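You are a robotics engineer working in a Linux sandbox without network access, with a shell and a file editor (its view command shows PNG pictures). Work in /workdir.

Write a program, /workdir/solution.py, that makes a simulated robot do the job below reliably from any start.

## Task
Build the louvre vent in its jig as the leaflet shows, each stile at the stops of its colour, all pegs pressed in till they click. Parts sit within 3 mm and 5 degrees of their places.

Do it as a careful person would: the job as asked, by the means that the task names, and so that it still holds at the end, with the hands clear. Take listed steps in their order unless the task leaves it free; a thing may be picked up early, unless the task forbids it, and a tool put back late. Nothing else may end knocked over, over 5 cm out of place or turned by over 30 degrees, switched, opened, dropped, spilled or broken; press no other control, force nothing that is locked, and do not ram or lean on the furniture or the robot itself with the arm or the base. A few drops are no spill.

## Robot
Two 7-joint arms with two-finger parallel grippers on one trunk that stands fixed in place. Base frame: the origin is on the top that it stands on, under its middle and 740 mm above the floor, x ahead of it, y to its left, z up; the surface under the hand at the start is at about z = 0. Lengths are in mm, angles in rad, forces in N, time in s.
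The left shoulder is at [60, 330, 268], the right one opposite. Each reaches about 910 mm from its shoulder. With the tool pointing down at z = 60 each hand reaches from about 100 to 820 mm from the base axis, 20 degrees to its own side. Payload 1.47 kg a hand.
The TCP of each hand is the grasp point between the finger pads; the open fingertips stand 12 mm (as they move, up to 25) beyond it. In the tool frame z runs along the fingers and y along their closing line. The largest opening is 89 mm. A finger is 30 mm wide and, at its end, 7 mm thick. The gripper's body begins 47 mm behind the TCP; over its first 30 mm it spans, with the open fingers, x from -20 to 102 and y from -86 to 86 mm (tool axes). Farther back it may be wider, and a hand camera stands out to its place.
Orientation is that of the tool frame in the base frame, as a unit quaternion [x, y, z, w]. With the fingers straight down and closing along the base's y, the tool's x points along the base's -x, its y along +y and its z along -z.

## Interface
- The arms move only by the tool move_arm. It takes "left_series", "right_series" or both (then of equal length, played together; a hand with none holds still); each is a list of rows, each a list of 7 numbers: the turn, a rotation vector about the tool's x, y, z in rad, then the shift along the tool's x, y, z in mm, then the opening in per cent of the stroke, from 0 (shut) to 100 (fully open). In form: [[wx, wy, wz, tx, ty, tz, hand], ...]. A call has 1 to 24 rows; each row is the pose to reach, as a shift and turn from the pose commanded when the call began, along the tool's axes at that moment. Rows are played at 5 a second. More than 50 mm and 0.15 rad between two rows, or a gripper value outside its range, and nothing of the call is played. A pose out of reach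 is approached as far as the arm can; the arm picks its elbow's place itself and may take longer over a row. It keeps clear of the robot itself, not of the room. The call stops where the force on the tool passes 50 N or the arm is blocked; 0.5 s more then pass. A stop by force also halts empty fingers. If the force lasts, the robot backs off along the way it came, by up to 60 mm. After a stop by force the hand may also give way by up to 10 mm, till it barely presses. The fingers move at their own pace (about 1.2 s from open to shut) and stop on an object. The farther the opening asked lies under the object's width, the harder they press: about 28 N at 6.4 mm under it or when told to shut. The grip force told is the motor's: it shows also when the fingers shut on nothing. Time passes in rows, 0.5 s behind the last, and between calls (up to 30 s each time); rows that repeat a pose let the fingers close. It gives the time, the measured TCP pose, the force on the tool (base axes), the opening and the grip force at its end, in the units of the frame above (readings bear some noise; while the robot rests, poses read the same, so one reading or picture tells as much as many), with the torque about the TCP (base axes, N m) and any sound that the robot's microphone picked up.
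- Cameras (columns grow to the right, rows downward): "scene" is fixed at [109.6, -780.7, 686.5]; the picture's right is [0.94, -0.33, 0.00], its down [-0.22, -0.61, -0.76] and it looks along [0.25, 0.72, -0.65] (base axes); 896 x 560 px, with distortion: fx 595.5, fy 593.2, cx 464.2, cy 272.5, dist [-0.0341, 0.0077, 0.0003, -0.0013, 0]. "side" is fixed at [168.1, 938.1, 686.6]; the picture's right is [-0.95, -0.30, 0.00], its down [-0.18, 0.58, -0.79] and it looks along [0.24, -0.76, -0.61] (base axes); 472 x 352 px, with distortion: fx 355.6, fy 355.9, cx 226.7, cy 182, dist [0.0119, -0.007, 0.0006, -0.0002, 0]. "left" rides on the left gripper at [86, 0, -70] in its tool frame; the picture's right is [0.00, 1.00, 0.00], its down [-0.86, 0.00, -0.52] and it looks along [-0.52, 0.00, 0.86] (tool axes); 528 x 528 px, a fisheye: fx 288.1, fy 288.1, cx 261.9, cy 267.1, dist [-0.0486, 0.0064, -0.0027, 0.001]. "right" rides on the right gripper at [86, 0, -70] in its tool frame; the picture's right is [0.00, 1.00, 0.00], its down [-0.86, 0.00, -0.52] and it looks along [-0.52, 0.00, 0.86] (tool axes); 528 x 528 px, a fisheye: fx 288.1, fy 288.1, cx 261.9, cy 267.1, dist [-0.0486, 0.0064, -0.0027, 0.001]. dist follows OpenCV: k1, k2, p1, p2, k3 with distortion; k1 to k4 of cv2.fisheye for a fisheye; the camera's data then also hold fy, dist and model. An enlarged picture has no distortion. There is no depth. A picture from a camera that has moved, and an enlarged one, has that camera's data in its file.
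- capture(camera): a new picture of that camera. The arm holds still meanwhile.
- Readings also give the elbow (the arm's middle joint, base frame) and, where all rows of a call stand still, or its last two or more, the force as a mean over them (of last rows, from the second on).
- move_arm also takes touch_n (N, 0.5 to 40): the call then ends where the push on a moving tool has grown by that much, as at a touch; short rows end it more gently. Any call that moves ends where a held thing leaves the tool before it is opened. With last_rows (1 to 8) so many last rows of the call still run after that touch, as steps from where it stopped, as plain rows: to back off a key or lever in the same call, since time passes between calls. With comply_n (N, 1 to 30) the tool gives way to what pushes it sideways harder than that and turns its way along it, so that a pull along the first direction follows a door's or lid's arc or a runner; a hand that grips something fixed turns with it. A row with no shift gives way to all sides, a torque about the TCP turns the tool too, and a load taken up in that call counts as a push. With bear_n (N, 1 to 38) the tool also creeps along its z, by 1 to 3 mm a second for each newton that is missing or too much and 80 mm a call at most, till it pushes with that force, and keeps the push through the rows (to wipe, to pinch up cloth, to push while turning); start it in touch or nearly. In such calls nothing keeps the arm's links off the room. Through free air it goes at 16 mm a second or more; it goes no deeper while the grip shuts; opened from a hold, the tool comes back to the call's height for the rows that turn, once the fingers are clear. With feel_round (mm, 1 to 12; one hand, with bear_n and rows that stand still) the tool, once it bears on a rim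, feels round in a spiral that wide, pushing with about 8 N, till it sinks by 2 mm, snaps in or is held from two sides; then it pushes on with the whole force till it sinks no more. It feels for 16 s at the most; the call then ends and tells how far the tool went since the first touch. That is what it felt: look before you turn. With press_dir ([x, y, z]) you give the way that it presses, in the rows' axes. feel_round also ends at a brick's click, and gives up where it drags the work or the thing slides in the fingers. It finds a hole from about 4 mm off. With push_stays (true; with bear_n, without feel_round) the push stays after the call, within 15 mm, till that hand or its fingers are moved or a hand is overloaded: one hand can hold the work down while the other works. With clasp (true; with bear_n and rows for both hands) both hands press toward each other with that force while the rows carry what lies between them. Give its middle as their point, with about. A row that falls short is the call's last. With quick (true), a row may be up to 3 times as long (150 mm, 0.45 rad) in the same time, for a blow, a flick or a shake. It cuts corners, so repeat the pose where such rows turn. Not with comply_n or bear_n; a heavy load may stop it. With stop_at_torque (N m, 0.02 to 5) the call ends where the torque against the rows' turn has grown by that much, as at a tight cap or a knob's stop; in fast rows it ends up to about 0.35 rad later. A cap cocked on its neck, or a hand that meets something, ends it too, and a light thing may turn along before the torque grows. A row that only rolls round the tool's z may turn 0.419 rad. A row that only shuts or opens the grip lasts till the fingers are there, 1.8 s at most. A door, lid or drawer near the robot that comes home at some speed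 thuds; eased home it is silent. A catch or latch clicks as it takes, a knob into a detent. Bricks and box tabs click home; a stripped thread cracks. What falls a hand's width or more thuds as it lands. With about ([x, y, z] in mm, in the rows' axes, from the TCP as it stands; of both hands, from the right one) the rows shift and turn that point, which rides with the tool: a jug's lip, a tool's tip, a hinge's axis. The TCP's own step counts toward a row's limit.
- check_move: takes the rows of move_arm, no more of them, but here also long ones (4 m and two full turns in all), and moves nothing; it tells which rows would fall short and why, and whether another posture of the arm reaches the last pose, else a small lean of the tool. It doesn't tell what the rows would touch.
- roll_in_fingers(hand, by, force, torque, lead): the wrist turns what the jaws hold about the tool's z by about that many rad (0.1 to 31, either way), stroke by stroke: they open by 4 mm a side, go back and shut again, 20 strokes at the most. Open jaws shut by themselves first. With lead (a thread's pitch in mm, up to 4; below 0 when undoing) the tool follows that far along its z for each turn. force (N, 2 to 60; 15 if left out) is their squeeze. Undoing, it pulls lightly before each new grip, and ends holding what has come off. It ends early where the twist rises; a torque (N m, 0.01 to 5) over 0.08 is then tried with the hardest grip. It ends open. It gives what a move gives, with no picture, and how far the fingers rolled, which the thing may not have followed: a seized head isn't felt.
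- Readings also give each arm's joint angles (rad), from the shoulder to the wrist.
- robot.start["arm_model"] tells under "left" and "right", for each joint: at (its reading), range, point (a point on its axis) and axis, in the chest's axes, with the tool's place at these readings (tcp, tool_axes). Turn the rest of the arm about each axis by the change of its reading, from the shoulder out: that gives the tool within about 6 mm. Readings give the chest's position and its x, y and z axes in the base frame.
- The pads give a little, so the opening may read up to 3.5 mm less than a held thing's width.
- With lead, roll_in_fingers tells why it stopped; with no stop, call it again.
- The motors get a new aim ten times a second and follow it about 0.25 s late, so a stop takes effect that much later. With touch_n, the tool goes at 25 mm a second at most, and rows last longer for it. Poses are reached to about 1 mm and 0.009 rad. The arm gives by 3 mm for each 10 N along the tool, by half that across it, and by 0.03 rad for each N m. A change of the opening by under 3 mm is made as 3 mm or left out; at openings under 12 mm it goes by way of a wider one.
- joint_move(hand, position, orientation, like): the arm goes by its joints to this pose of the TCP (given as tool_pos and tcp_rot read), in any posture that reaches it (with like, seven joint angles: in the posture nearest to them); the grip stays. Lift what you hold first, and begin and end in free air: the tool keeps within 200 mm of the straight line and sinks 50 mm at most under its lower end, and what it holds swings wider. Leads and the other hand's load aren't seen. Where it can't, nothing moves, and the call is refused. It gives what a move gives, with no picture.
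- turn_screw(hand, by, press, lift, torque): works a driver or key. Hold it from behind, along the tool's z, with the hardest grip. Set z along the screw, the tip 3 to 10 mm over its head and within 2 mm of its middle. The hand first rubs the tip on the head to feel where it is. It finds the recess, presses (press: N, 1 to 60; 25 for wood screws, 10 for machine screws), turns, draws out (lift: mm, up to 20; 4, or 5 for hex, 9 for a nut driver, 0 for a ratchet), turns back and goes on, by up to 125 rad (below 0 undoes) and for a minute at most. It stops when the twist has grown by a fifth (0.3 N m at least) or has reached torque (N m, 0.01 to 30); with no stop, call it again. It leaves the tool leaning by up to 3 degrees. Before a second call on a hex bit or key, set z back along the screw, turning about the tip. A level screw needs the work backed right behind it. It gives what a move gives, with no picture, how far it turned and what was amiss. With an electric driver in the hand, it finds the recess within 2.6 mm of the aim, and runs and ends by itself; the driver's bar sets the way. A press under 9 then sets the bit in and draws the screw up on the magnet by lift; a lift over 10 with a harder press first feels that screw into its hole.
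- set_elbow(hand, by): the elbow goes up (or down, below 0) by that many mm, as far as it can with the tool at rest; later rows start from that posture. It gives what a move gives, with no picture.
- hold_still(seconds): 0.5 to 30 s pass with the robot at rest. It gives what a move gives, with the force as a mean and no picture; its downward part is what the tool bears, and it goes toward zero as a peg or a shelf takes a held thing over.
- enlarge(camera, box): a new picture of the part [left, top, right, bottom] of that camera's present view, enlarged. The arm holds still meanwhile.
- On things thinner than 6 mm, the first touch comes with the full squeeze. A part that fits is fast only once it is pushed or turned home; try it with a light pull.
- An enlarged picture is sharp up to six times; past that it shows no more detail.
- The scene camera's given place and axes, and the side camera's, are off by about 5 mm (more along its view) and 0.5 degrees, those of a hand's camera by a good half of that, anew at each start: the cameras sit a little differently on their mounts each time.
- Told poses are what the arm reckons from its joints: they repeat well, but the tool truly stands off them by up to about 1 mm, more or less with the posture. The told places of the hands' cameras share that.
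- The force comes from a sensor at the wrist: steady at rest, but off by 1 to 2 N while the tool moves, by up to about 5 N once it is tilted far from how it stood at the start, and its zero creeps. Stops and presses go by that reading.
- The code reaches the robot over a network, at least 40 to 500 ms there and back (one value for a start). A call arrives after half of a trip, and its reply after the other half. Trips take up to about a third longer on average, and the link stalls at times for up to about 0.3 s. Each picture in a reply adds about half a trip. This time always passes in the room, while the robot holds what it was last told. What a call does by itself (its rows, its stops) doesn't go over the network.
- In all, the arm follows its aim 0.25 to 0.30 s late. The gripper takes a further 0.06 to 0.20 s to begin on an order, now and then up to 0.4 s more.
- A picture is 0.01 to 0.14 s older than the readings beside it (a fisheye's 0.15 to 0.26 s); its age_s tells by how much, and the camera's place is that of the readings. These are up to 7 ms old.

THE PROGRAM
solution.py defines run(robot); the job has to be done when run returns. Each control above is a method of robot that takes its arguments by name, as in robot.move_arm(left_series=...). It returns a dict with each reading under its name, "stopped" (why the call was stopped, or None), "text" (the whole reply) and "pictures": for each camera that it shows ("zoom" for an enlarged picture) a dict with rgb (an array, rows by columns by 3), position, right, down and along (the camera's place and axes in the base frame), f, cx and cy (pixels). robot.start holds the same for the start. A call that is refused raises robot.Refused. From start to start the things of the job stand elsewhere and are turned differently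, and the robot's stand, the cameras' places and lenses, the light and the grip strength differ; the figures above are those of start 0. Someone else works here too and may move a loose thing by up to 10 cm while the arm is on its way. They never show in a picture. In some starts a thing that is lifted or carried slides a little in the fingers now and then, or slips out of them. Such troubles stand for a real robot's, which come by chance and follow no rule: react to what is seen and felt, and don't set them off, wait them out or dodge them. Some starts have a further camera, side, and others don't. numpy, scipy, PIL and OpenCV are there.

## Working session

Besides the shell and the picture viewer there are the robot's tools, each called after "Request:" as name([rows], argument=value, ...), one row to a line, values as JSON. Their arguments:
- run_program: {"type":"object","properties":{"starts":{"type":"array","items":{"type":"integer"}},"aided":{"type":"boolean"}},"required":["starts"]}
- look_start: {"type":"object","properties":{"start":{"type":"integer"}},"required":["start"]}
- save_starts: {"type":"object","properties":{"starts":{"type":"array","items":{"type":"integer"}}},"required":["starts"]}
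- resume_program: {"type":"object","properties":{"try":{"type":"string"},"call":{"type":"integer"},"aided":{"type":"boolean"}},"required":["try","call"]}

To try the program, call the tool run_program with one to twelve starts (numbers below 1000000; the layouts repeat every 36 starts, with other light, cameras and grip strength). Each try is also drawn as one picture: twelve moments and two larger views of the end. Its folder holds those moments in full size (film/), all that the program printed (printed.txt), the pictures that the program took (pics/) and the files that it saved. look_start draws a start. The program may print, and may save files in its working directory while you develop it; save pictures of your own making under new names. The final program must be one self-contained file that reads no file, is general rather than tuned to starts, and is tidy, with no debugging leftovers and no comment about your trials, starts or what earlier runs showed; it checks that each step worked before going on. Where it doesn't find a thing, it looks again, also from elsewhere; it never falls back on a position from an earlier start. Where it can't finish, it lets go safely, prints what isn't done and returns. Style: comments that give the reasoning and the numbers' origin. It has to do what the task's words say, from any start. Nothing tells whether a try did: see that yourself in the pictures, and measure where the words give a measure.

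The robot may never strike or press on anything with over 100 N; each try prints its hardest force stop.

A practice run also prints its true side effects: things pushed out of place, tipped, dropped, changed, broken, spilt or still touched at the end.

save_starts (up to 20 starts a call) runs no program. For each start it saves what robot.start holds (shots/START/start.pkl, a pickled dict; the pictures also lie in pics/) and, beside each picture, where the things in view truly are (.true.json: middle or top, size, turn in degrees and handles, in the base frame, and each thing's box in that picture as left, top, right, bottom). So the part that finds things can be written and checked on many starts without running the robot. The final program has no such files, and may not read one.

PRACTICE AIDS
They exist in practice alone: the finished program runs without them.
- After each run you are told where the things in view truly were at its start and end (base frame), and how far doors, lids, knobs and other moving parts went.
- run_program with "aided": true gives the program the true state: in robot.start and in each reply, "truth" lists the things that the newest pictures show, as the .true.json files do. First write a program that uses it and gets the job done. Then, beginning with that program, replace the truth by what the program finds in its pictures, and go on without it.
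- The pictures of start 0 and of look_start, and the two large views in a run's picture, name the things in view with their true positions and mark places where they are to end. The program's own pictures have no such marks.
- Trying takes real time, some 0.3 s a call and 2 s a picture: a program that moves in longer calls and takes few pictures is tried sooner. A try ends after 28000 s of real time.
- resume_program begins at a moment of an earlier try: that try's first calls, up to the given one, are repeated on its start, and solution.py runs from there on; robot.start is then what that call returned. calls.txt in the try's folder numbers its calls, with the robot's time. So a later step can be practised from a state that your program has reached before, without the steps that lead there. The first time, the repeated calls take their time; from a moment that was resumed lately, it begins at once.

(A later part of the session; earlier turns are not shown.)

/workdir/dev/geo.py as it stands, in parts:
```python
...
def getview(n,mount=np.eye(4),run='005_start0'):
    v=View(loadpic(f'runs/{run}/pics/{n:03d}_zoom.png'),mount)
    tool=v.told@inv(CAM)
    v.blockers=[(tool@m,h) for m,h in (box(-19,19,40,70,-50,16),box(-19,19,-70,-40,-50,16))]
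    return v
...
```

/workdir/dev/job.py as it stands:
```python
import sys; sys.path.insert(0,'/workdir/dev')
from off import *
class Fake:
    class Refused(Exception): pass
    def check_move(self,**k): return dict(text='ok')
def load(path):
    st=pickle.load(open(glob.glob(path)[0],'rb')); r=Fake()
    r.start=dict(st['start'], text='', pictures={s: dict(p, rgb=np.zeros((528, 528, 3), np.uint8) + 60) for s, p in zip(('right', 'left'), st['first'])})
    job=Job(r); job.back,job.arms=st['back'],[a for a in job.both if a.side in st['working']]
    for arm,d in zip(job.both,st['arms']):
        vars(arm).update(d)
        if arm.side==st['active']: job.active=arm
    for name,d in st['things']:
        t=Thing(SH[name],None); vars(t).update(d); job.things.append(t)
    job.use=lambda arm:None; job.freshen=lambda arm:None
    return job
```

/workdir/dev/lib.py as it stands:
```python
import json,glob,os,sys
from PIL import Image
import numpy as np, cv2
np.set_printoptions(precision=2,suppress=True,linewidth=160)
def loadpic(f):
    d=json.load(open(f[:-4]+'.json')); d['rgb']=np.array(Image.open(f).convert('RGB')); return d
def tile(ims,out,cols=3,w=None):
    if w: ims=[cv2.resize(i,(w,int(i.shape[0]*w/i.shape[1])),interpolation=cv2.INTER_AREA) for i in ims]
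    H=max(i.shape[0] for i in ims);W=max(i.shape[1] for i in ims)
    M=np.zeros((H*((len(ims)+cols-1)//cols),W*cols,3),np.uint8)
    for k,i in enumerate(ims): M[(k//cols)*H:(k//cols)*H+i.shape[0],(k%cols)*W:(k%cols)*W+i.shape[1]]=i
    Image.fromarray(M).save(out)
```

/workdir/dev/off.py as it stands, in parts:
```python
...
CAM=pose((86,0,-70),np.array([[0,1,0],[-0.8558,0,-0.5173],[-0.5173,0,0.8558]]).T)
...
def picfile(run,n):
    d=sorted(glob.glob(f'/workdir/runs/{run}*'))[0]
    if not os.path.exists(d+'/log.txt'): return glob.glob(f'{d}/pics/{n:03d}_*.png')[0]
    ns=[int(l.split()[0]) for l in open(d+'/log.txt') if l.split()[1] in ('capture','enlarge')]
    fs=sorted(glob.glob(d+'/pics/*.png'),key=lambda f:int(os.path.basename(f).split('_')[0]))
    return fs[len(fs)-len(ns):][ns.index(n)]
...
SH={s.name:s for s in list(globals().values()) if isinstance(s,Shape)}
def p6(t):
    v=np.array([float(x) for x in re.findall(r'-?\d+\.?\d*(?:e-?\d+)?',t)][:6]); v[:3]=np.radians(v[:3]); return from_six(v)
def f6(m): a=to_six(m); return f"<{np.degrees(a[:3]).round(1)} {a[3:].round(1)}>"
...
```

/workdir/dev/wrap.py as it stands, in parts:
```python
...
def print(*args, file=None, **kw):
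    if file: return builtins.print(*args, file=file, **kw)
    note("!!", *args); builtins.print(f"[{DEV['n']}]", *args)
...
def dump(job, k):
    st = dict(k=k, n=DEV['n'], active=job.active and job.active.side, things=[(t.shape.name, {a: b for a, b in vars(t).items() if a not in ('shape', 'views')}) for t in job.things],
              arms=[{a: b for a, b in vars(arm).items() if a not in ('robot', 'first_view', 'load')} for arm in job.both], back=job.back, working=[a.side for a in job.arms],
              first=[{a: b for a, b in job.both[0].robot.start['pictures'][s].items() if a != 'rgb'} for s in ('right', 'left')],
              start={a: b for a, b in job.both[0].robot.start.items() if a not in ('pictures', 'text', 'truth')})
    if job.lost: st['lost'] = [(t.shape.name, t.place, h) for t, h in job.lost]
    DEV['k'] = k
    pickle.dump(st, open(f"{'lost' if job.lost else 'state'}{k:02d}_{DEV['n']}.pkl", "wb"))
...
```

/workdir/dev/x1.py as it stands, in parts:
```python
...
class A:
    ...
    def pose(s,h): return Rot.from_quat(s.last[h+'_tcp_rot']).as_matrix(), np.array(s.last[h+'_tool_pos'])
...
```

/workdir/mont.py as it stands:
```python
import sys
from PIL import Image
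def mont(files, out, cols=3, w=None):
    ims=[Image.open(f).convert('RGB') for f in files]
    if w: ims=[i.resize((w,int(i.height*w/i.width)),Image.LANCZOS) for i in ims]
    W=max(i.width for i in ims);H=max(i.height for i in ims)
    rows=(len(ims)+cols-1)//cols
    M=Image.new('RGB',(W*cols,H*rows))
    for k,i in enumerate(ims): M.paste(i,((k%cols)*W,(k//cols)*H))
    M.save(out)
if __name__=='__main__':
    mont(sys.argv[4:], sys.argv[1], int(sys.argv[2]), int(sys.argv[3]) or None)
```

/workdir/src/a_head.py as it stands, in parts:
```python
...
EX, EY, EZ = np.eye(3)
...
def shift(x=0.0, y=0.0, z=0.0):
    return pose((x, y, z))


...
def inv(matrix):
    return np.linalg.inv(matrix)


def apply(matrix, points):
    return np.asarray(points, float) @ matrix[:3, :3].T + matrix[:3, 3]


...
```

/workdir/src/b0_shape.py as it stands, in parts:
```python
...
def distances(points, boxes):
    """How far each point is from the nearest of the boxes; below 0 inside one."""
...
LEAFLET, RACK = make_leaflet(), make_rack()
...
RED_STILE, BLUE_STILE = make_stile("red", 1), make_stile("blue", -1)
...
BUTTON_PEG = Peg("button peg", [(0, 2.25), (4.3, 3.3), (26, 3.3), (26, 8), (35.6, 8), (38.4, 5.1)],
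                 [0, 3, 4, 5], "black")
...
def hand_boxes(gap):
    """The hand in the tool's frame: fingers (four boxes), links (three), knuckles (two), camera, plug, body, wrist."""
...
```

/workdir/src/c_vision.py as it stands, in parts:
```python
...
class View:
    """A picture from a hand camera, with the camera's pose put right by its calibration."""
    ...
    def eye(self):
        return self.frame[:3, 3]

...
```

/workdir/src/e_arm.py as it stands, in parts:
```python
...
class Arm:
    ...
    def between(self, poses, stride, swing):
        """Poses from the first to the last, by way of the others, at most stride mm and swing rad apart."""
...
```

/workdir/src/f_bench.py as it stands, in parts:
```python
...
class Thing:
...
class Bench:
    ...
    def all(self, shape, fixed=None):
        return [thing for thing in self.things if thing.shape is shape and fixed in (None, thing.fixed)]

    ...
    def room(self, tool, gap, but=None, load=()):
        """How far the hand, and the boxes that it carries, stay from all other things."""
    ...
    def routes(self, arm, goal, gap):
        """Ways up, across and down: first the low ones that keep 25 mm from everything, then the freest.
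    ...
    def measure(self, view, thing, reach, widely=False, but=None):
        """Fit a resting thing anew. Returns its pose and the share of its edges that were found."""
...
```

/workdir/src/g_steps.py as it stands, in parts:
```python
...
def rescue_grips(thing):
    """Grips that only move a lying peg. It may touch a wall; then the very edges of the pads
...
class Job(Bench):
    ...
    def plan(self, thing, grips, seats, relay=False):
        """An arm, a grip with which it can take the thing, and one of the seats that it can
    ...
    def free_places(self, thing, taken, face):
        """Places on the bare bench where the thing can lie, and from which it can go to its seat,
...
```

Request:
run_program(starts=[192,193,199,200], aided=false)

```text
start 192: the program ran to its end; ended at 1506 s after 1005 calls; force stops 1, the hardest at 65 N; side effects: none; picture: runs/063_start192/film.png
truly, at the start (base frame, mm): red-marked stile middle [332.0, -187.0, 20.0], turned -8.0 degrees; lapped rail middle [327.0, -318.0, 20.0], turned 94.0 degrees; cover bead middle [314.0, 531.0, 6.0], turned -163.0 degrees; blue-marked stile middle [375.0, -256.0, 20.0], turned 0.0 degrees; lapped rail middle [287.0, -403.0, 20.0], turned -99.0 degrees; cover bead middle [267.0, 399.0, 6.0], turned 177.0 degrees; louvre slat middle [349.0, 331.0, 30.0], turned 71.0 degrees; louvre slat middle [347.0, 301.0, 30.0], turned 71.0 degrees; louvre slat middle [344.0, 272.0, 30.0], turned 71.0 degrees; louvre slat middle [342.0, 242.0, 30.0], turned 71.0 degrees; louvre slat middle [340.0, 212.0, 30.0], turned 71.0 degrees; corner peg middle [483.0, 339.0, 35.0], turned -90.0 degrees; button peg middle [574.0, 394.0, 6.0], turned 35.0 degrees; corner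 peg middle [483.0, 305.0, 35.0], turned -90.0 degrees; button peg middle [629.0, 204.0, 6.0], turned -53.0 degrees; corner peg middle [482.0, 271.0, 35.0], turned -90.0 degrees
truly, at the end (base frame, mm): red-marked stile middle [274.0, 16.0, 32.0], turned -90.0 degrees; lapped rail middle [365.0, -102.0, 32.0], turned 90.0 degrees; cover bead middle [456.0, 15.0, 58.0], turned 90.0 degrees; blue-marked stile middle [456.0, 15.0, 32.0], turned -90.0 degrees; lapped rail middle [365.0, 132.0, 32.0], turned 90.0 degrees; cover bead middle [274.0, 16.0, 58.0], turned 90.0 degrees; louvre slat middle [364.0, -57.0, 33.0], turned 90.0 degrees; louvre slat middle [364.0, -21.0, 33.0], turned 90.0 degrees; louvre slat middle [364.0, 15.0, 33.0], turned 90.0 degrees; louvre slat middle [364.0, 51.0, 33.0], turned 90.0 degrees; louvre slat middle [364.0, 87.0, 33.0], turned 90.0 degrees; corner peg middle [456.0, 132.0, 43.0], turned -119.0 degrees; button peg middle [456.0, -39.0, 57.0], turned -173.0 degrees; corner peg middle [274.0, 133.0, 43.0], turned -150.0 degrees; button peg middle [274.0, -38.0, 57.0], turned 42.0 degrees; corner peg middle [455.0, -102.0, 43.0], turned -151.0 degrees
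[602] cover bead: the cover bead slipped out of the fingers
[675] button peg: the button peg was not gripped
[695] button peg: the left hand was stopped on its way: stopped in row 24 (left hand): the force on the tool passed its limit at 65 N (the readings are from after the stop); the commanded pose is now the measured one
[732] button peg: the button peg had to be drawn into the open
[803] INJECTED swing -0.09 True
[908] INJECTED swing -0.09 True
[933] button peg: the button peg slipped out of the fingers
[1005] end 30 button peg 2022s cpu 218s

start 193: the program ran to its end; ended at 1150 s after 866 calls; force stops 0; side effects: none; picture: runs/063_start193/film.png
truly, at the start (base frame, mm): red-marked stile middle [289.0, -180.0, 20.0], turned -3.0 degrees; lapped rail middle [404.0, -323.0, 20.0], turned -96.0 degrees; cover bead middle [301.0, 404.0, 6.0], turned 0.0 degrees; blue-marked stile middle [358.0, -245.0, 20.0], turned -4.0 degrees; lapped rail middle [258.0, -428.0, 20.0], turned 75.0 degrees; cover bead middle [385.0, 520.0, 6.0], turned 37.0 degrees; louvre slat middle [346.0, 328.0, 30.0], turned 77.0 degrees; louvre slat middle [346.0, 298.0, 30.0], turned 77.0 degrees; louvre slat middle [347.0, 268.0, 30.0], turned 77.0 degrees; louvre slat middle [347.0, 238.0, 30.0], turned 77.0 degrees; louvre slat middle [348.0, 208.0, 30.0], turned 77.0 degrees; corner peg middle [472.0, 331.0, 35.0], turned -90.0 degrees; button peg middle [496.0, 394.0, 6.0], turned -46.0 degrees; corner peg middle [472.0, 297.0, 35.0], turned -90.0 degrees; button peg middle [615.0, 244.0, 6.0], turned -38.0 degrees; corner peg middle [472.0, 263.0, 35.0], turned -90.0 degrees
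truly, at the end (base frame, mm): red-marked stile middle [274.0, 15.0, 32.0], turned -90.0 degrees; lapped rail middle [365.0, -102.0, 32.0], turned -90.0 degrees; cover bead middle [274.0, 15.0, 58.0], turned -90.0 degrees; blue-marked stile middle [456.0, 16.0, 32.0], turned -90.0 degrees; lapped rail middle [364.0, 132.0, 32.0], turned -90.0 degrees; cover bead middle [456.0, 15.0, 58.0], turned -89.0 degrees; louvre slat middle [365.0, -57.0, 33.0], turned 90.0 degrees; louvre slat middle [365.0, -21.0, 33.0], turned 90.0 degrees; louvre slat middle [365.0, 15.0, 33.0], turned 90.0 degrees; louvre slat middle [364.0, 51.0, 33.0], turned 90.0 degrees; louvre slat middle [364.0, 87.0, 33.0], turned 90.0 degrees; corner peg middle [455.0, 133.0, 43.0], turned -119.0 degrees; button peg middle [456.0, -38.0, 57.0], turned -147.0 degrees; corner peg middle [274.0, 132.0, 43.0], turned -151.0 degrees; button peg middle [455.0, 70.0, 57.0], turned -111.0 degrees; corner peg middle [456.0, -101.0, 43.0], turned -151.0 degrees
[710] INJECTED swing -0.15 True
[813] INJECTED swing 0.6 True
[866] end 30 button peg 1569s cpu 139s

start 199: the program ran to its end; ended at 1156 s after 805 calls; force stops 0; side effects: none; picture: runs/063_start199/film.png
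truly, at the start (base frame, mm): red-marked stile middle [321.0, -526.0, 20.0], turned 2.0 degrees; lapped rail middle [305.0, -671.0, 20.0], turned -90.0 degrees; cover bead middle [445.0, 192.0, 6.0], turned 5.0 degrees; blue-marked stile middle [331.0, -600.0, 20.0], turned -8.0 degrees; lapped rail middle [295.0, -718.0, 20.0], turned 90.0 degrees; cover bead middle [326.0, 90.0, 6.0], turned -15.0 degrees; louvre slat middle [151.0, -12.0, 30.0], turned 98.0 degrees; louvre slat middle [162.0, -39.0, 30.0], turned 98.0 degrees; louvre slat middle [173.0, -67.0, 30.0], turned 98.0 degrees; louvre slat middle [185.0, -95.0, 30.0], turned 98.0 degrees; louvre slat middle [196.0, -123.0, 30.0], turned 98.0 degrees; corner peg middle [440.0, -38.0, 35.0], turned -73.0 degrees; button peg middle [374.0, -73.0, 6.0], turned -127.0 degrees; corner peg middle [450.0, -71.0, 35.0], turned -73.0 degrees; button peg middle [485.0, -60.0, 27.0], turned -73.0 degrees; corner peg middle [460.0, -103.0, 35.0], turned -73.0 degrees
truly, at the end (base frame, mm): red-marked stile middle [224.0, -336.0, 32.0], turned -90.0 degrees; lapped rail middle [315.0, -452.0, 32.0], turned -90.0 degrees; cover bead middle [407.0, -335.0, 58.0], turned -90.0 degrees; blue-marked stile middle [406.0, -336.0, 32.0], turned -90.0 degrees; lapped rail middle [315.0, -219.0, 32.0], turned 90.0 degrees; cover bead middle [223.0, -336.0, 58.0], turned -90.0 degrees; louvre slat middle [315.0, -408.0, 33.0], turned 90.0 degrees; louvre slat middle [315.0, -372.0, 33.0], turned 90.0 degrees; louvre slat middle [315.0, -336.0, 33.0], turned 90.0 degrees; louvre slat middle [315.0, -300.0, 33.0], turned 90.0 degrees; louvre slat middle [315.0, -264.0, 33.0], turned 90.0 degrees; corner peg middle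 [406.0, -219.0, 43.0], turned -92.0 degrees; button peg middle [406.0, -282.0, 57.0], turned 3.0 degrees; corner peg middle [224.0, -219.0, 43.0], turned -123.0 degrees; button peg middle [406.0, -389.0, 57.0], turned -121.0 degrees; corner peg middle [406.0, -453.0, 43.0], turned -121.0 degrees
[632] INJECTED swing -0.21 True
[762] INJECTED swing 0.35 True
[805] end 30 button peg 1647s cpu 154s

start 200: the program ran to its end; ended at 993 s after 808 calls; force stops 0; side effects: none; picture: runs/063_start200/film.png
truly, at the start (base frame, mm): red-marked stile middle [392.0, -592.0, 20.0], turned -1.0 degrees; lapped rail middle [339.0, -723.0, 20.0], turned -89.0 degrees; cover bead middle [319.0, 32.0, 6.0], turned -18.0 degrees; blue-marked stile middle [281.0, -663.0, 20.0], turned 3.0 degrees; lapped rail middle [196.0, -814.0, 20.0], turned 77.0 degrees; cover bead middle [390.0, 123.0, 6.0], turned 178.0 degrees; louvre slat middle [201.0, -77.0, 30.0], turned 102.0 degrees; louvre slat middle [214.0, -104.0, 30.0], turned 102.0 degrees; louvre slat middle [227.0, -131.0, 30.0], turned 102.0 degrees; louvre slat middle [240.0, -158.0, 30.0], turned 102.0 degrees; louvre slat middle [253.0, -185.0, 30.0], turned 102.0 degrees; corner peg middle [413.0, -59.0, 35.0], turned -80.0 degrees; button peg middle [634.0, 17.0, 6.0], turned 117.0 degrees; corner peg middle [419.0, -93.0, 35.0], turned -80.0 degrees; button peg middle [464.0, 21.0, 6.0], turned 82.0 degrees; corner peg middle [424.0, -126.0, 35.0], turned -80.0 degrees
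truly, at the end (base frame, mm): red-marked stile middle [274.0, -385.0, 32.0], turned -90.0 degrees; lapped rail middle [364.0, -502.0, 32.0], turned -90.0 degrees; cover bead middle [456.0, -386.0, 58.0], turned -90.0 degrees; blue-marked stile middle [456.0, -385.0, 32.0], turned -90.0 degrees; lapped rail middle [365.0, -268.0, 32.0], turned 90.0 degrees; cover bead middle [274.0, -385.0, 58.0], turned 90.0 degrees; louvre slat middle [365.0, -422.0, 33.0], turned 90.0 degrees; louvre slat middle [365.0, -386.0, 33.0], turned 90.0 degrees; louvre slat middle [365.0, -350.0, 33.0], turned 90.0 degrees; louvre slat middle [364.0, -458.0, 33.0], turned 90.0 degrees; louvre slat middle [365.0, -314.0, 33.0], turned 90.0 degrees; corner peg middle [456.0, -269.0, 43.0], turned -120.0 degrees; button peg middle [456.0, -440.0, 57.0], turned -71.0 degrees; corner peg middle [273.0, -268.0, 43.0], turned -90.0 degrees; button peg middle [456.0, -332.0, 57.0], turned -50.0 degrees; corner peg middle [456.0, -502.0, 43.0], turned -118.0 degrees
[654] INJECTED swing -0.6 True
[745] INJECTED swing 0.35 True
[808] end 30 button peg 1412s cpu 132s
```

```bash
cd /workdir; grep -h "swing\|INJ" runs/063_*/notes.txt | cut -c1-130; echo; awk -F'[][]' '$2>=655 && $2<=735' runs/063_start192/notes.txt | grep -v "cand\|fallen" | cut -c1-190
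```

```text
[800] swing grip 0.09 31.90 [-0.5 -0.2  0.5]
[801] swing end True <[-0.1 -0.2  0.1] [0.4 0.5 0.2]> [-0.6  0.   0.4]
[803] !! INJECTED swing -0.09 True
[807] swing -0.08 0.86 False
[813] swing grip -0.08 31.90 [-0.2 -0.4  0.5]
[814] swing end True <[-0.1  0.1  0.1] [ 0.  -0.  -0.1]> [-0.3 -0.6  0.4]
[905] swing grip 0.09 31.90 [ 0.7 -0.5  0.6]
[906] swing end True <[ 0.1  0.1 -0. ] [0.3 0.  0. ]> [0.6 0.7 0.4]
[908] !! INJECTED swing -0.09 True
[912] swing -0.09 0.79 False
[918] swing grip -0.09 31.90 [ 0.3 -0.6  0.7]
[919] swing end True <[-0.1 -0.2  0.2] [-0.3 -0.5  0.2]> [-0.5 -0.8  0.1]
[938] swing -0.00 0.78 False
[707] swing grip 0.15 31.90 [0.2 0.2 0.3]
[708] swing end True <[0.3 0.2 0.1] [ 0.2 -0.3 -0.7]> [0.1 0.4 4.5]
[710] !! INJECTED swing -0.15 True
[714] swing -0.15 0.88 False
[720] swing grip -0.15 31.90 [-0.2  0.2  1. ]
[721] swing end True <[-0.3 -0.1  0.2] [-0.  -0.5  0.2]> [-0.2  0.3 -0.9]
[810] swing grip -0.60 31.90 [ 0.7 -0.3 -0.6]
[811] swing end True <[-0.1 -0.  -0.3] [-0.1 -0.1  0.3]> [-0.7 -0.2 -0.1]
[813] !! INJECTED swing 0.60 True
[817] swing 0.60 0.85 True
[823] swing grip 0.60 31.90 [ 0.   0.  -0.7]
[824] swing end True <[0.2 0.  0. ] [0.  0.4 0.1]> [ 0.5 -0.2 -0.4]
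[629] swing grip 0.21 31.90 [ 0.2 -0.8  0.4]
[630] swing end True <[0.3 0.1 0.1] [ 0.2  0.4 -0.7]> [-0.8  0.7  0. ]
[632] !! INJECTED swing -0.21 True
[638] swing -0.22 0.89 False
[645] swing grip -0.22 31.90 [ 0.2 -1.   0.8]
[646] swing end True <[0.5 0.1 0.2] [ 0.2  0.2 -0.7]> [-0.7 -0.4  0.5]
[759] swing grip -0.35 31.90 [ 0.1 -0.7  1.5]
[760] swing end True <[-0.1 -0.1 -0.1] [-0.2  0.4 -0.1]> [-1.7 -0.1  2.1]
[762] !! INJECTED swing 0.35 True
[766] swing 0.36 0.91 False
[772] swing grip 0.36 31.90 [ 0.2 -0.9  1.5]
[773] swing end True <[ 0.1  0.2 -0.1] [ 0.3 -0.3 -0.3]> [ 1.  -0.6  1. ]
[651] swing grip 0.60 32.00 [-1.9  0.4  0.9]
[652] swing end True <[-0.1  0.1  0.3] [0.2 0.3 0.7]> [-0.8 -0.9  0.1]
[654] !! INJECTED swing -0.60 True
[659] swing -0.60 0.89 False
[665] swing grip -0.60 32.00 [0.2 0.3 0.4]
[666] swing end True <[-0.1 -0.4 -0.1] [-0.3 -0.3 -0. ]> [-2.6  0.9  1.3]
[742] swing grip -0.35 32.00 [-1.   0.7  0.7]
[743] swing end True <[-0.2 -0.2 -0.1] [ 0.1 -0.1 -0.2]> [-1.3  0.2  0.9]
[745] !! INJECTED swing 0.35 True
[749] swing 0.36 0.88 False
[755] swing grip 0.36 32.00 [0.4 0.5 0.5]
[756] swing end True <[ 0.   0.3 -0.1] [ 0.4  0.2 -0.2]> [0.7 0.7 0.1]

[659] inspect cover bead 0.83 <[0. 0. 0.] [-0.5 -0.  -0.1]> 0.57
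[659] ===== 23 button peg 1097s
[663] still cover bead 0.86 <[-0.   0.  -0.2] [-0.5  1.   0. ]> <[  0.2   0.  179.9] [0.  0.5 0. ]>
[665] take <[24.  82.5 14.7] [-21.6   3.1  28.9]> (np.float64(16.0), np.float64(27.0), 4.2, 2)
[670] confirm button peg left 0.59 <[-0.1 -0.   0.8] [ 0.6  0.  -0.1]>
[672] confirm button peg left 0.64 <[-0.4 -0.9  0. ] [-0.1  0.  -0.6]>
[675] !! button peg: the button peg was not gripped
[682] still cover bead 0.66 <[-0.  -0.  -0.2] [ 0.2 -0.1 -0. ]> <[-0.   0.  -0.2] [-0.5  1.   0. ]>
[688] confirm button peg left 0.81 <[0.2 0.5 0. ] [0.2 0.7 0.2]>
[689] confirm button peg left 0.76 <[-0.6  0.6 -0. ] [-0.3  0.2 -0.4]>
[690] close [207.06 176.48   6.82] 0.65
[692] take <[127.9 -16.  105.9] [-21.7   6.8  35.5]> (np.float64(16.0), np.float64(26.0), 2.4, 2)
[695] !! button peg: the left hand was stopped on its way: stopped in row 24 (left hand): the force on the tool passed its limit at 65 N (the readings are from after the stop); the commanded
[714] still cover bead 0.74 <[-0.  -0.  -0.1] [-0.8 -0.1 -0. ]> <[-0.  -0.  -0.2] [ 0.2 -0.1 -0. ]>
[724] take <[55.9 55.9 76.9] [-28.5  -0.   19. ]> (0, 0, 3.0, 0)
[729] confirm button peg left 0.63 <[-0.4 -0.3 -0.8] [ 0.6 -0.2 -0.3]>
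[731] drag [13.99 11.32  0.  ] <[-0.  -0.1 -0.1] [17.3 -1.6  0.5]> [-1.9  0.   3.7]
[732] !! button peg: the button peg had to be drawn into the open
```

```bash
cd /workdir && awk '$1>=668 && $1<=700' runs/063_start192/log.txt | cut -c1-260; ls runs/063_start192/o06[6-9]* runs/063_start192/o07[0-3]*; ls runs/063_start192/*.pkl | tr '\n' ' '
```

```text
668 move_arm left {'left_series': 13} 2.6s 930.7 [534.9 195.  119.1] [ 0.  -0.3  0.1] 26.9 [-0.42  0.28  0.65  2.1   0.08  0.82  1.73] None
669 move_arm left {'left_series': 7} 1.7s 932.8 [570.4 207.3  97.4] [-0.2 -0.4  0.5] 26.9 [-0.41  0.33  0.58  2.15  0.16  0.58  1.92] None
670 enlarge None {'camera': 'left', 'box': [207, 192, 316, 300]} 1.0s
671 move_arm left {'left_series': 4, 'touch_n': 4} 4.4s 939.1 [577.7 187.2  28.4] [ 0.1 -0.2  0.9] 26.9 [-0.29  0.52  0.5   2.13  0.03  0.4   2.02] None
672 enlarge None {'camera': 'left', 'box': [192, 256, 323, 387]} 1.1s
673 move_arm left {'left_series': 1} 1.6s 941.0 [576.7 186.9  28.8] [ 0.1 -1.2  2.5] 18.1 [-0.29  0.52  0.51  2.13  0.03  0.4   2.02] None {'left_mean force': [-0.51, -0.65, 2.84], 'right_mean force': [-0.66, 0.32, 0.73]}
674 move_arm left {'left_series': 1} 1.3s 942.4 [577.7 187.6  28.6] [ 0.9 -0.2  2.9] 27.3 [-0.29  0.52  0.5   2.13  0.03  0.4   2.02] None {'left_mean force': [0.7, -0.43, 2.99], 'right_mean force': [-0.66, 0.32, 0.74]}
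675 move_arm left {'left_series': 2} 1.0s 943.6 [569.8 206.6  97.2] [ 0.2 -0.5  0.2] 27.3 [-0.4   0.33  0.58  2.16  0.14  0.56  1.94] None
676 check_move left {'left_series': 2} 0.2s every row is in reach
677 check_move left {'left_series': 4} 0.6s every row is in reach
678 move_arm left {'left_series': 10} 2.2s 947.6 [355.  100.8 157.4] [ 0.1 -0.4  0.2] 88.8 [-0.18 -0.35  0.78  2.51  0.43  0.9   1.41] None
679 move_arm left {'left_series': 5} 1.4s 949.4 [244.3  -2.2 190.7] [ 0.  -0.5  0.2] 88.8 [ 0.07 -0.43  0.92  2.4   0.39  1.04  1.27] None
680 set_elbow left {'hand': 'left', 'by': 250} 1.0s 950.8 [244.9  -2.2 191.3] [-0.2 -0.5  0.2] 88.8 [ 0.52 -0.29  0.52  2.41  0.17  0.99  1.45] None {'left hand out of reach, approached as far as the arm can': 'row 1'}
681 move_arm left {'left_series': 1} 0.7s 951.7 [244.8  -2.4 191.4] [-0.2 -0.6  0.2] 88.8 [ 0.51 -0.29  0.53  2.41  0.17  0.99  1.45] None
682 enlarge None {'camera': 'left', 'box': [83, 16, 424, 357]} 1.3s
683 check_move left {'left_series': 1} 0.6s every row is in reach
684 check_move left {'left_series': 1} 0.3s every row is in reach
685 move_arm left {'left_series': 5} 1.4s 954.9 [377.3 123.4 196.6] [-0.2 -0.5  0.1] 88.8 [ 0.33 -0.28  0.24  2.41  0.07  1.    1.04] None
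686 move_arm left {'left_series': 5} 1.3s 956.7 [483.8 224.3 200.6] [-0.4 -0.6  0.2] 88.8 [ 0.18 -0.08  0.07  2.21  0.    1.01  0.77] None
687 capture None {'camera': 'left'} 1.3s
688 enlarge None {'camera': 'left', 'box': [311, 42, 399, 130]} 1.1s
689 enlarge None {'camera': 'left', 'box': [245, 37, 333, 125]} 1.0s
690 enlarge None {'camera': 'left', 'box': [303, 100, 391, 188]} 1.8s
691 check_move left {'left_series': 3} 7.3s every row is in reach
692 check_move left {'left_series': 3} 0.6s every row is in reach
693 check_move left {'left_series': 4} 0.7s every row is in reach
694 move_arm left {'left_series': 24} 3.9s 977.0 [623.2 193.4 190.8] [ 3.2 -2.2  0.7] 25.6 [ 0.05  0.42  0.11  1.61  0.25  1.16 -0.89] stopped in row 24 (left hand): the force on the tool passed its limit at 65 N (the readings are from after the stop); the com
695 move_arm left {'left_series': 13} 2.2s 980.2 [478.  224.  191.3] [-0.1 -0.8  0.6] 25.6 [ 0.23 -0.06  0.02  2.22  0.    1.02  0.78] None {'stops so far': '1, the hardest at 65 N'}
696 check_move left {'left_series': 1} 0.3s every row is in reach
697 move_arm left {'left_series': 6} 2.0s 983.2 [360.  415.  260.6] [-0.3 -0.5  0.2] 25.6 [-0.01 -0.56 -0.21  2.45 -0.12  1.27  0.61] None {'stops so far': '1, the hardest at 65 N'}
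698 move_arm left {'left_series': 5} 1.3s 984.9 [277.2 544.1 307.1] [-0.3 -0.7  0. ] 25.6 [-0.2  -0.67 -0.42  2.34 -0.26  1.43  0.42] None {'stops so far': '1, the hardest at 65 N'}
699 move_arm left {'left_series': 2} 0.9s 986.1 [238.4 608.2 330.1] [-0.5 -0.8  0.2] 25.6 [-0.26 -0.62 -0.54  2.21 -0.3   1.48  0.31] None {'stops so far': '1, the hardest at 65 N'}
700 set_elbow left {'hand': 'left', 'by': 250} 1.1s 987.5 [238.9 607.7 329.7] [-0.2 -0.4  0.2] 25.6 [-0.67 -0.53 -0.24  2.22 -0.13  1.43  0.13] None {'left hand out of reach, approached as far as the arm can': 'row 1', 'stops so far': '1, the hardest at 65 N'}
runs/063_start192/o0663_still.jpg
runs/063_start192/o0670_take.jpg
runs/063_start192/o0672_take.jpg
runs/063_start192/o0682_still.jpg
runs/063_start192/o0688_take.jpg
runs/063_start192/o0689_take.jpg
runs/063_start192/o0690_close.jpg
runs/063_start192/o0714_still.jpg
runs/063_start192/o0729_take.jpg
runs/063_start192/o0739_still.jpg
runs/063_start192/lost23_682.pkl runs/063_start192/lost23_739.pkl runs/063_start192/lost29_938.pkl runs/063_start192/state00_0.pkl runs/063_start192/state01_2.pkl runs/063_start192/state02_77.pkl runs/063_start192/state03_81.pkl runs/063_start192/state04_113.pkl runs/063_start192/state05_135.pkl runs/063_start192/state06_165.pkl runs/063_start192/state07_215.pkl runs/063_start192/state08_250.pkl runs/063_start192/state09_285.pkl runs/063_start192/state10_332.pkl runs/063_start192/state11_387.pkl runs/063_start192/state12_408.pkl runs/063_start192/state13_432.pkl runs/063_start192/state14_465.pkl runs/063_start192/state15_490.pkl runs/063_start192/state16_515.pkl runs/063_start192/state17_539.pkl runs/063_start192/state18_547.pkl runs/063_start192/state19_563.pkl runs/063_start192/state20_571.pkl runs/063_start192/state21_590.pkl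 runs/063_start192/state22_634.pkl runs/063_start192/state23_659.pkl runs/063_start192/state24_786.pkl runs/063_start192/state25_803.pkl runs/063_start192/state26_840.pkl runs/063_start192/state27_849.pkl runs/063_start192/state28_892.pkl runs/063_start192/state29_908.pkl runs/063_start192/state30_991.pkl runs/063_start192/state31_999.pkl runs/063_start192/view23_663.pkl runs/063_start192/view23_682.pkl runs/063_start192/view23_714.pkl runs/063_start192/view23_739.pkl runs/063_start192/view25_807.pkl runs/063_start192/view27_854.pkl runs/063_start192/view29_912.pkl runs/063_start192/view29_938.pkl 
```

```bash
cd /workdir && cat > /tmp/t6.py <<'E'
import sys,time; sys.path.insert(0,'/workdir/dev')
from job import *
import off
job=load('runs/063_start192/lost23_682*')
arm=job.both[1]; print(arm.side, f6(arm.origin))
L=job.all(LEAFLET)[0]; print('leaflet',f6(L.place), f6(arm.origin@L.place))
for t in job.all(BUTTON_PEG): print(t.middle, f6(t.place))
st=pickle.load(open(glob.glob('runs/063_start192/lost23_682*')[0],'rb')); print([(n,f6(p)) for n,p,h in st['lost']])
import json
f=picfile('063_start192',690); print(f)
pic=loadpic(f); v=View(pic,np.eye(4),np.eye(4),[],arm.tint)
f=picfile('063_start192',687); v=View(loadpic(f),np.eye(4),np.eye(4),[],arm.tint)
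told=v.told@inv(CAM); print(f6(told)); arm.aim=arm.told=told; arm.gap=88.8
grip=p6('127.9 -16.  105.9 -21.7   6.8  35.5')
peg=min(job.all(BUTTON_PEG)+[Thing(SH[n],p) for n,p,h in st['lost']],key=lambda t:np.linalg.norm(t.middle-[207.06,176.48,6.82]))
pickle.dump((told,grip,peg.place),open('/tmp/r.pkl','wb'))
for t in job.all(BUTTON_PEG)+[Thing(SH[n],p) for n,p,h in st['lost']]:
    goal=t.place@grip@shift(z=-70); print('goal',f6(arm.origin@goal), job.room(goal,26), job.room(goal,88.8))
E
python3 /tmp/t6.py; python3 mont.py /tmp/m.png 3 500 runs/063_start192/o0670_take.jpg runs/063_start192/o0672_take.jpg $(python3 -c "
import sys; sys.path.insert(0,'/workdir/dev')
from off import *
print(picfile('063_start192',687))") runs/063_start192/o0690_close.jpg runs/063_start192/o0729_take.jpg
```

```text
left <[ 0.1 -0.1  0.1] [364.7  14.7   0.9]>
leaflet <[ 0.  -0.3  2.9] [168.  -86.1   3.4]> <[ 0.1 -0.4  3. ] [532.8 -71.2   4.4]>
[264.72 187.29   4.37] <[-55.5  65.1  66.4] [261.7 168.6   0.9]>
[209.61 378.9    4.82] <[ 67.5  58.  -80.8] [212.5 397.6   1.4]>
[225.96 247.49   5.55] <[-17.6  79.5  21.5] [208.8 239.3   2.5]>
[('button peg', '<[ 30.6  73.5 -37.4] [193.3 188.5   2. ]>')]
/workdir/runs/063_start192/pics/745_zoom.png
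<[-173.8  -46.7   -0.4] [483.1 223.6 200.7]>
goal <[126.3 107.6  16. ] [603.9 219.   96.9]> 24.74687443260813 24.74687443260813
goal <[ 109.6 -127.5  -20. ] [599.2 376.8  97.5]> -18.454451428523726 -18.454451428523726
goal <[159.3  36.5   3.3] [591.8 292.6  98.2]> 31.557879095887813 31.557879095887813
goal <[151.4 -62.7  -7.4] [597.  202.3  99. ]> 10.258659269680606 10.258659269680606
```

View /tmp/m.png

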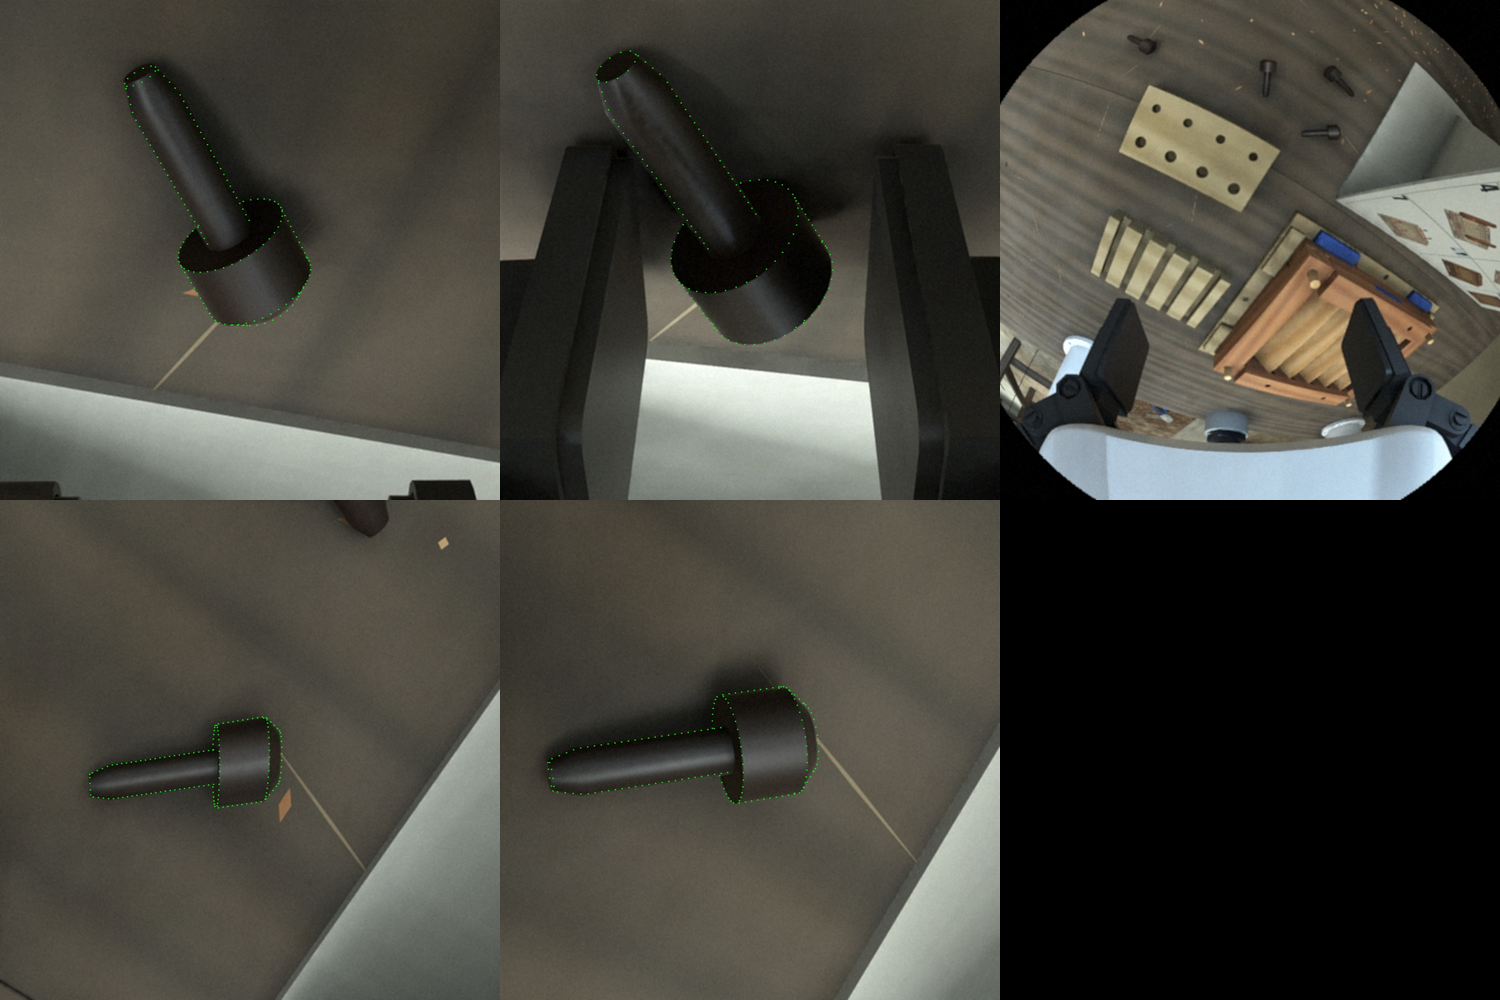

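```bash
cd /workdir && cat >> /tmp/t6.py <<'E'
print('-----')
np.set_printoptions(precision=1,suppress=True)
# the peg as found again (call 690): lies along the picture's x
lost=Thing(BUTTON_PEG,st['lost'][0][1])
v=getview('063_start192',690,st['arms'][1])
lost.place,share=job.measure(v,lost,1.5,widely=True); print(lost.middle,share); job.things.append(lost)
goal=lost.place@grip@shift(z=-70); print('goal',f6(arm.origin@goal),job.room(goal,26),job.room(goal,88.8))
t0=time.time()
for k,way in enumerate(job.routes(arm,goal,88.8)):
    path=arm.between([arm.aimed,*way],40,0.12)
    print(k,len(way),len(path),[ (arm.origin@w)[:3,3].round() for w in way],time.time()-t0)
    print('   ',np.array([job.room(p,26) for p in path]))
    if k==0:
        for p in path[18:28]:
            L=job.all(LEAFLET)[0]
            d=[distances(apply(inv(p)@L.place,L.shape.skin),[b]).min() for b in hand_boxes(26)]
            print('      ',(arm.origin@p)[:3,3],np.array(d))
    if k>4: break
E
python3 /tmp/t6.py | sed -n '/-----/,$p'
```

```text
-----
[207.  176.5   6.9] 0.6481752365208502
goal <[148.3 -70.7 -10.6] [600.4 199.4  99.5]> -5.638114509800516 -5.638114509800516
0 3 24 [array([483., 223., 341.]), array([600., 199., 341.]), array([600., 199., 100.])] 0.8202738761901855
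    [ 60.   60.   60.   60.   60.   60.   60.   60.   60.   60.   55.2  45.   36.1  28.3  21.7   9.   -5.6  -5.6  -5.6  -5.6 -17.8 -18.2  -7.6  -5.6]
       [600.2 199.1 272.3] [ 60.1  66.9  68.2  74.6  66.6  74.6  79.6  77.2  83.1  48.2 147.9  83.   90.3 166.5 171.5]
       [600.2 199.2 237.7] [ 51.7  52.7  59.3  60.7  57.3  60.1  64.6  66.6  70.1  15.2 132.6  57.2  67.4 134.2 140.4]
       [600.3 199.2 203.2] [ 47.9  40.9  54.4  48.8  51.5  47.5  55.1  56.9  60.4 -17.8 122.6  42.3  54.7 102.5 110.5]
       [600.3 199.3 168.6] [ 48.3  31.8  53.9  39.   50.5  37.4  45.2  47.4  50.8 -18.2 112.9  32.5  45.1  72.   83. ]
       [600.3 199.3 134.1] [ 53.4  29.4  56.9  31.8  53.   27.8  35.5  37.6  41.3  -7.6 103.3  22.9  35.5  45.1  61.1]
       [600.4 199.4  99.5] [62.3 32.4 64.3 31.3 60.4 21.2 25.8 27.8 31.4  5.1 95.3 18.3 25.6 30.6 49.8]
1 4 25 [array([483., 223., 341.]), array([429., 239., 341.]), array([600., 199., 341.]), array([600., 199., 100.])] 1.1363744735717773
    [ 60.   60.   60.   60.   60.   60.   60.   60.   60.   60.   60.   60.   60.   60.   60.   52.2  24.1  -5.6  -5.6  -5.6  -5.6 -17.8 -18.2  -7.6  -5.6]
2 4 19 [array([483., 224., 231.]), array([429., 239., 231.]), array([600., 199., 231.]), array([600., 199., 100.])] 1.6557822227478027
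    [ 60.   60.   60.   60.   60.   60.   60.   60.   60.   60.   60.   47.1  25.2   5.7  -5.6 -19.4 -18.1  -7.1  -5.6]
```

```bash
cd /workdir && cat > /tmp/t7.py <<'E'
import sys,time; sys.path.insert(0,'/workdir/dev')
from job import *
import off
np.set_printoptions(precision=1,suppress=True,linewidth=200)
job=load('runs/063_start192/lost23_682*')
st=pickle.load(open(glob.glob('runs/063_start192/lost23_682*')[0],'rb'))
arm=job.both[1]; told,grip,_=pickle.load(open('/tmp/r.pkl','rb')); arm.aim=arm.told=told; arm.gap=88.8
lost=Thing(BUTTON_PEG,st['lost'][0][1])
v=getview('063_start192',690,st['arms'][1])
lost.place,share=job.measure(v,lost,1.5,widely=True); job.things.append(lost)
stile=job.all(RED_STILE)[0]; job.seat=pose(apply(stile.place,(-54,0,42)))
L=job.all(LEAFLET)[0]
print('back',job.back)
t0=time.time()
places=job.free_places(lost,lost.place,EZ)
ch=job.plan(lost,rescue_grips(lost),places,relay=True); print(ch and (ch[0].side,ch[1][1:]),time.time()-t0)
tool=lost.place@ch[1].tool; goal=tool@shift(z=-70)
print('goal',f6(arm.origin@goal),job.room(tool,26,lost),job.room(goal,26))
t0=time.time()
try:
  for k,way in enumerate(job.routes(arm,goal,88.8)):
    path=arm.between([arm.aimed,*way],40,0.12)
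    print(k,len(way),len(path),[ (arm.origin@w)[:3,3].round() for w in way],time.time()-t0)
    print('   ',np.array([job.room(p,26) for p in path]))
    print('   ',np.array([distances(apply(inv(p)@L.place,L.shape.skin),hand_boxes(26)).min() for p in path]))
    if k>2: break
except Trouble as e: print(e)
E
python3 /tmp/t7.py
```

```text
back 357.9639488372693
('left', (np.float64(16.0), np.float64(26.0), 2.4, 2)) 6.906404495239258
goal <[148.3 -70.7 -10.7] [600.4 199.4  99.5]> 5.128252012056739 -5.672401335886661
0 3 24 [array([483., 223., 341.]), array([600., 199., 341.]), array([600., 199., 100.])] 0.7823855876922607
    [ 60.   60.   60.   60.   60.   60.   60.   60.   60.   60.   55.2  45.   36.1  28.3  21.7   8.9  -5.7  -5.7  -5.7  -5.7 -17.8 -18.3  -7.5  -5.7]
    [134.8 148.3 164.3 181.3 171.3 158.3 146.7 137.  129.1 123.4 119.8 117.5 115.3 111.3 102.2  93.4  85.3  70.6  48.2  15.2 -17.8 -18.3  -7.5   5.2]
1 4 25 [array([483., 223., 341.]), array([429., 239., 341.]), array([600., 199., 341.]), array([600., 199., 100.])] 1.2564380168914795
    [ 60.   60.   60.   60.   60.   60.   60.   60.   60.   60.   60.   60.   60.   60.   60.   52.2  24.1  -5.7  -5.7  -5.7  -5.7 -17.8 -18.3  -7.5  -5.7]
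    [134.8 148.3 164.3 181.3 181.8 179.  177.4 177.3 178.8 182.2 187.4 168.9 151.  134.3 121.5 114.3 105.8  85.3  70.6  48.2  15.2 -17.8 -18.3  -7.5   5.2]
2 4 19 [array([483., 224., 231.]), array([429., 239., 231.]), array([600., 199., 231.]), array([600., 199., 100.])] 1.8656415939331055
    [ 60.   60.   60.   60.   60.   60.   60.   60.   60.   60.   60.   47.1  25.2   5.7  -5.7 -19.5 -18.1  -7.1  -5.7]
    [132.7 132.1 128.7 126.3 125.6 126.5 129.5 134.3 112.2  91.2  69.4  47.1  25.2   5.7   9.2 -19.5 -18.1  -7.1   5.2]
```

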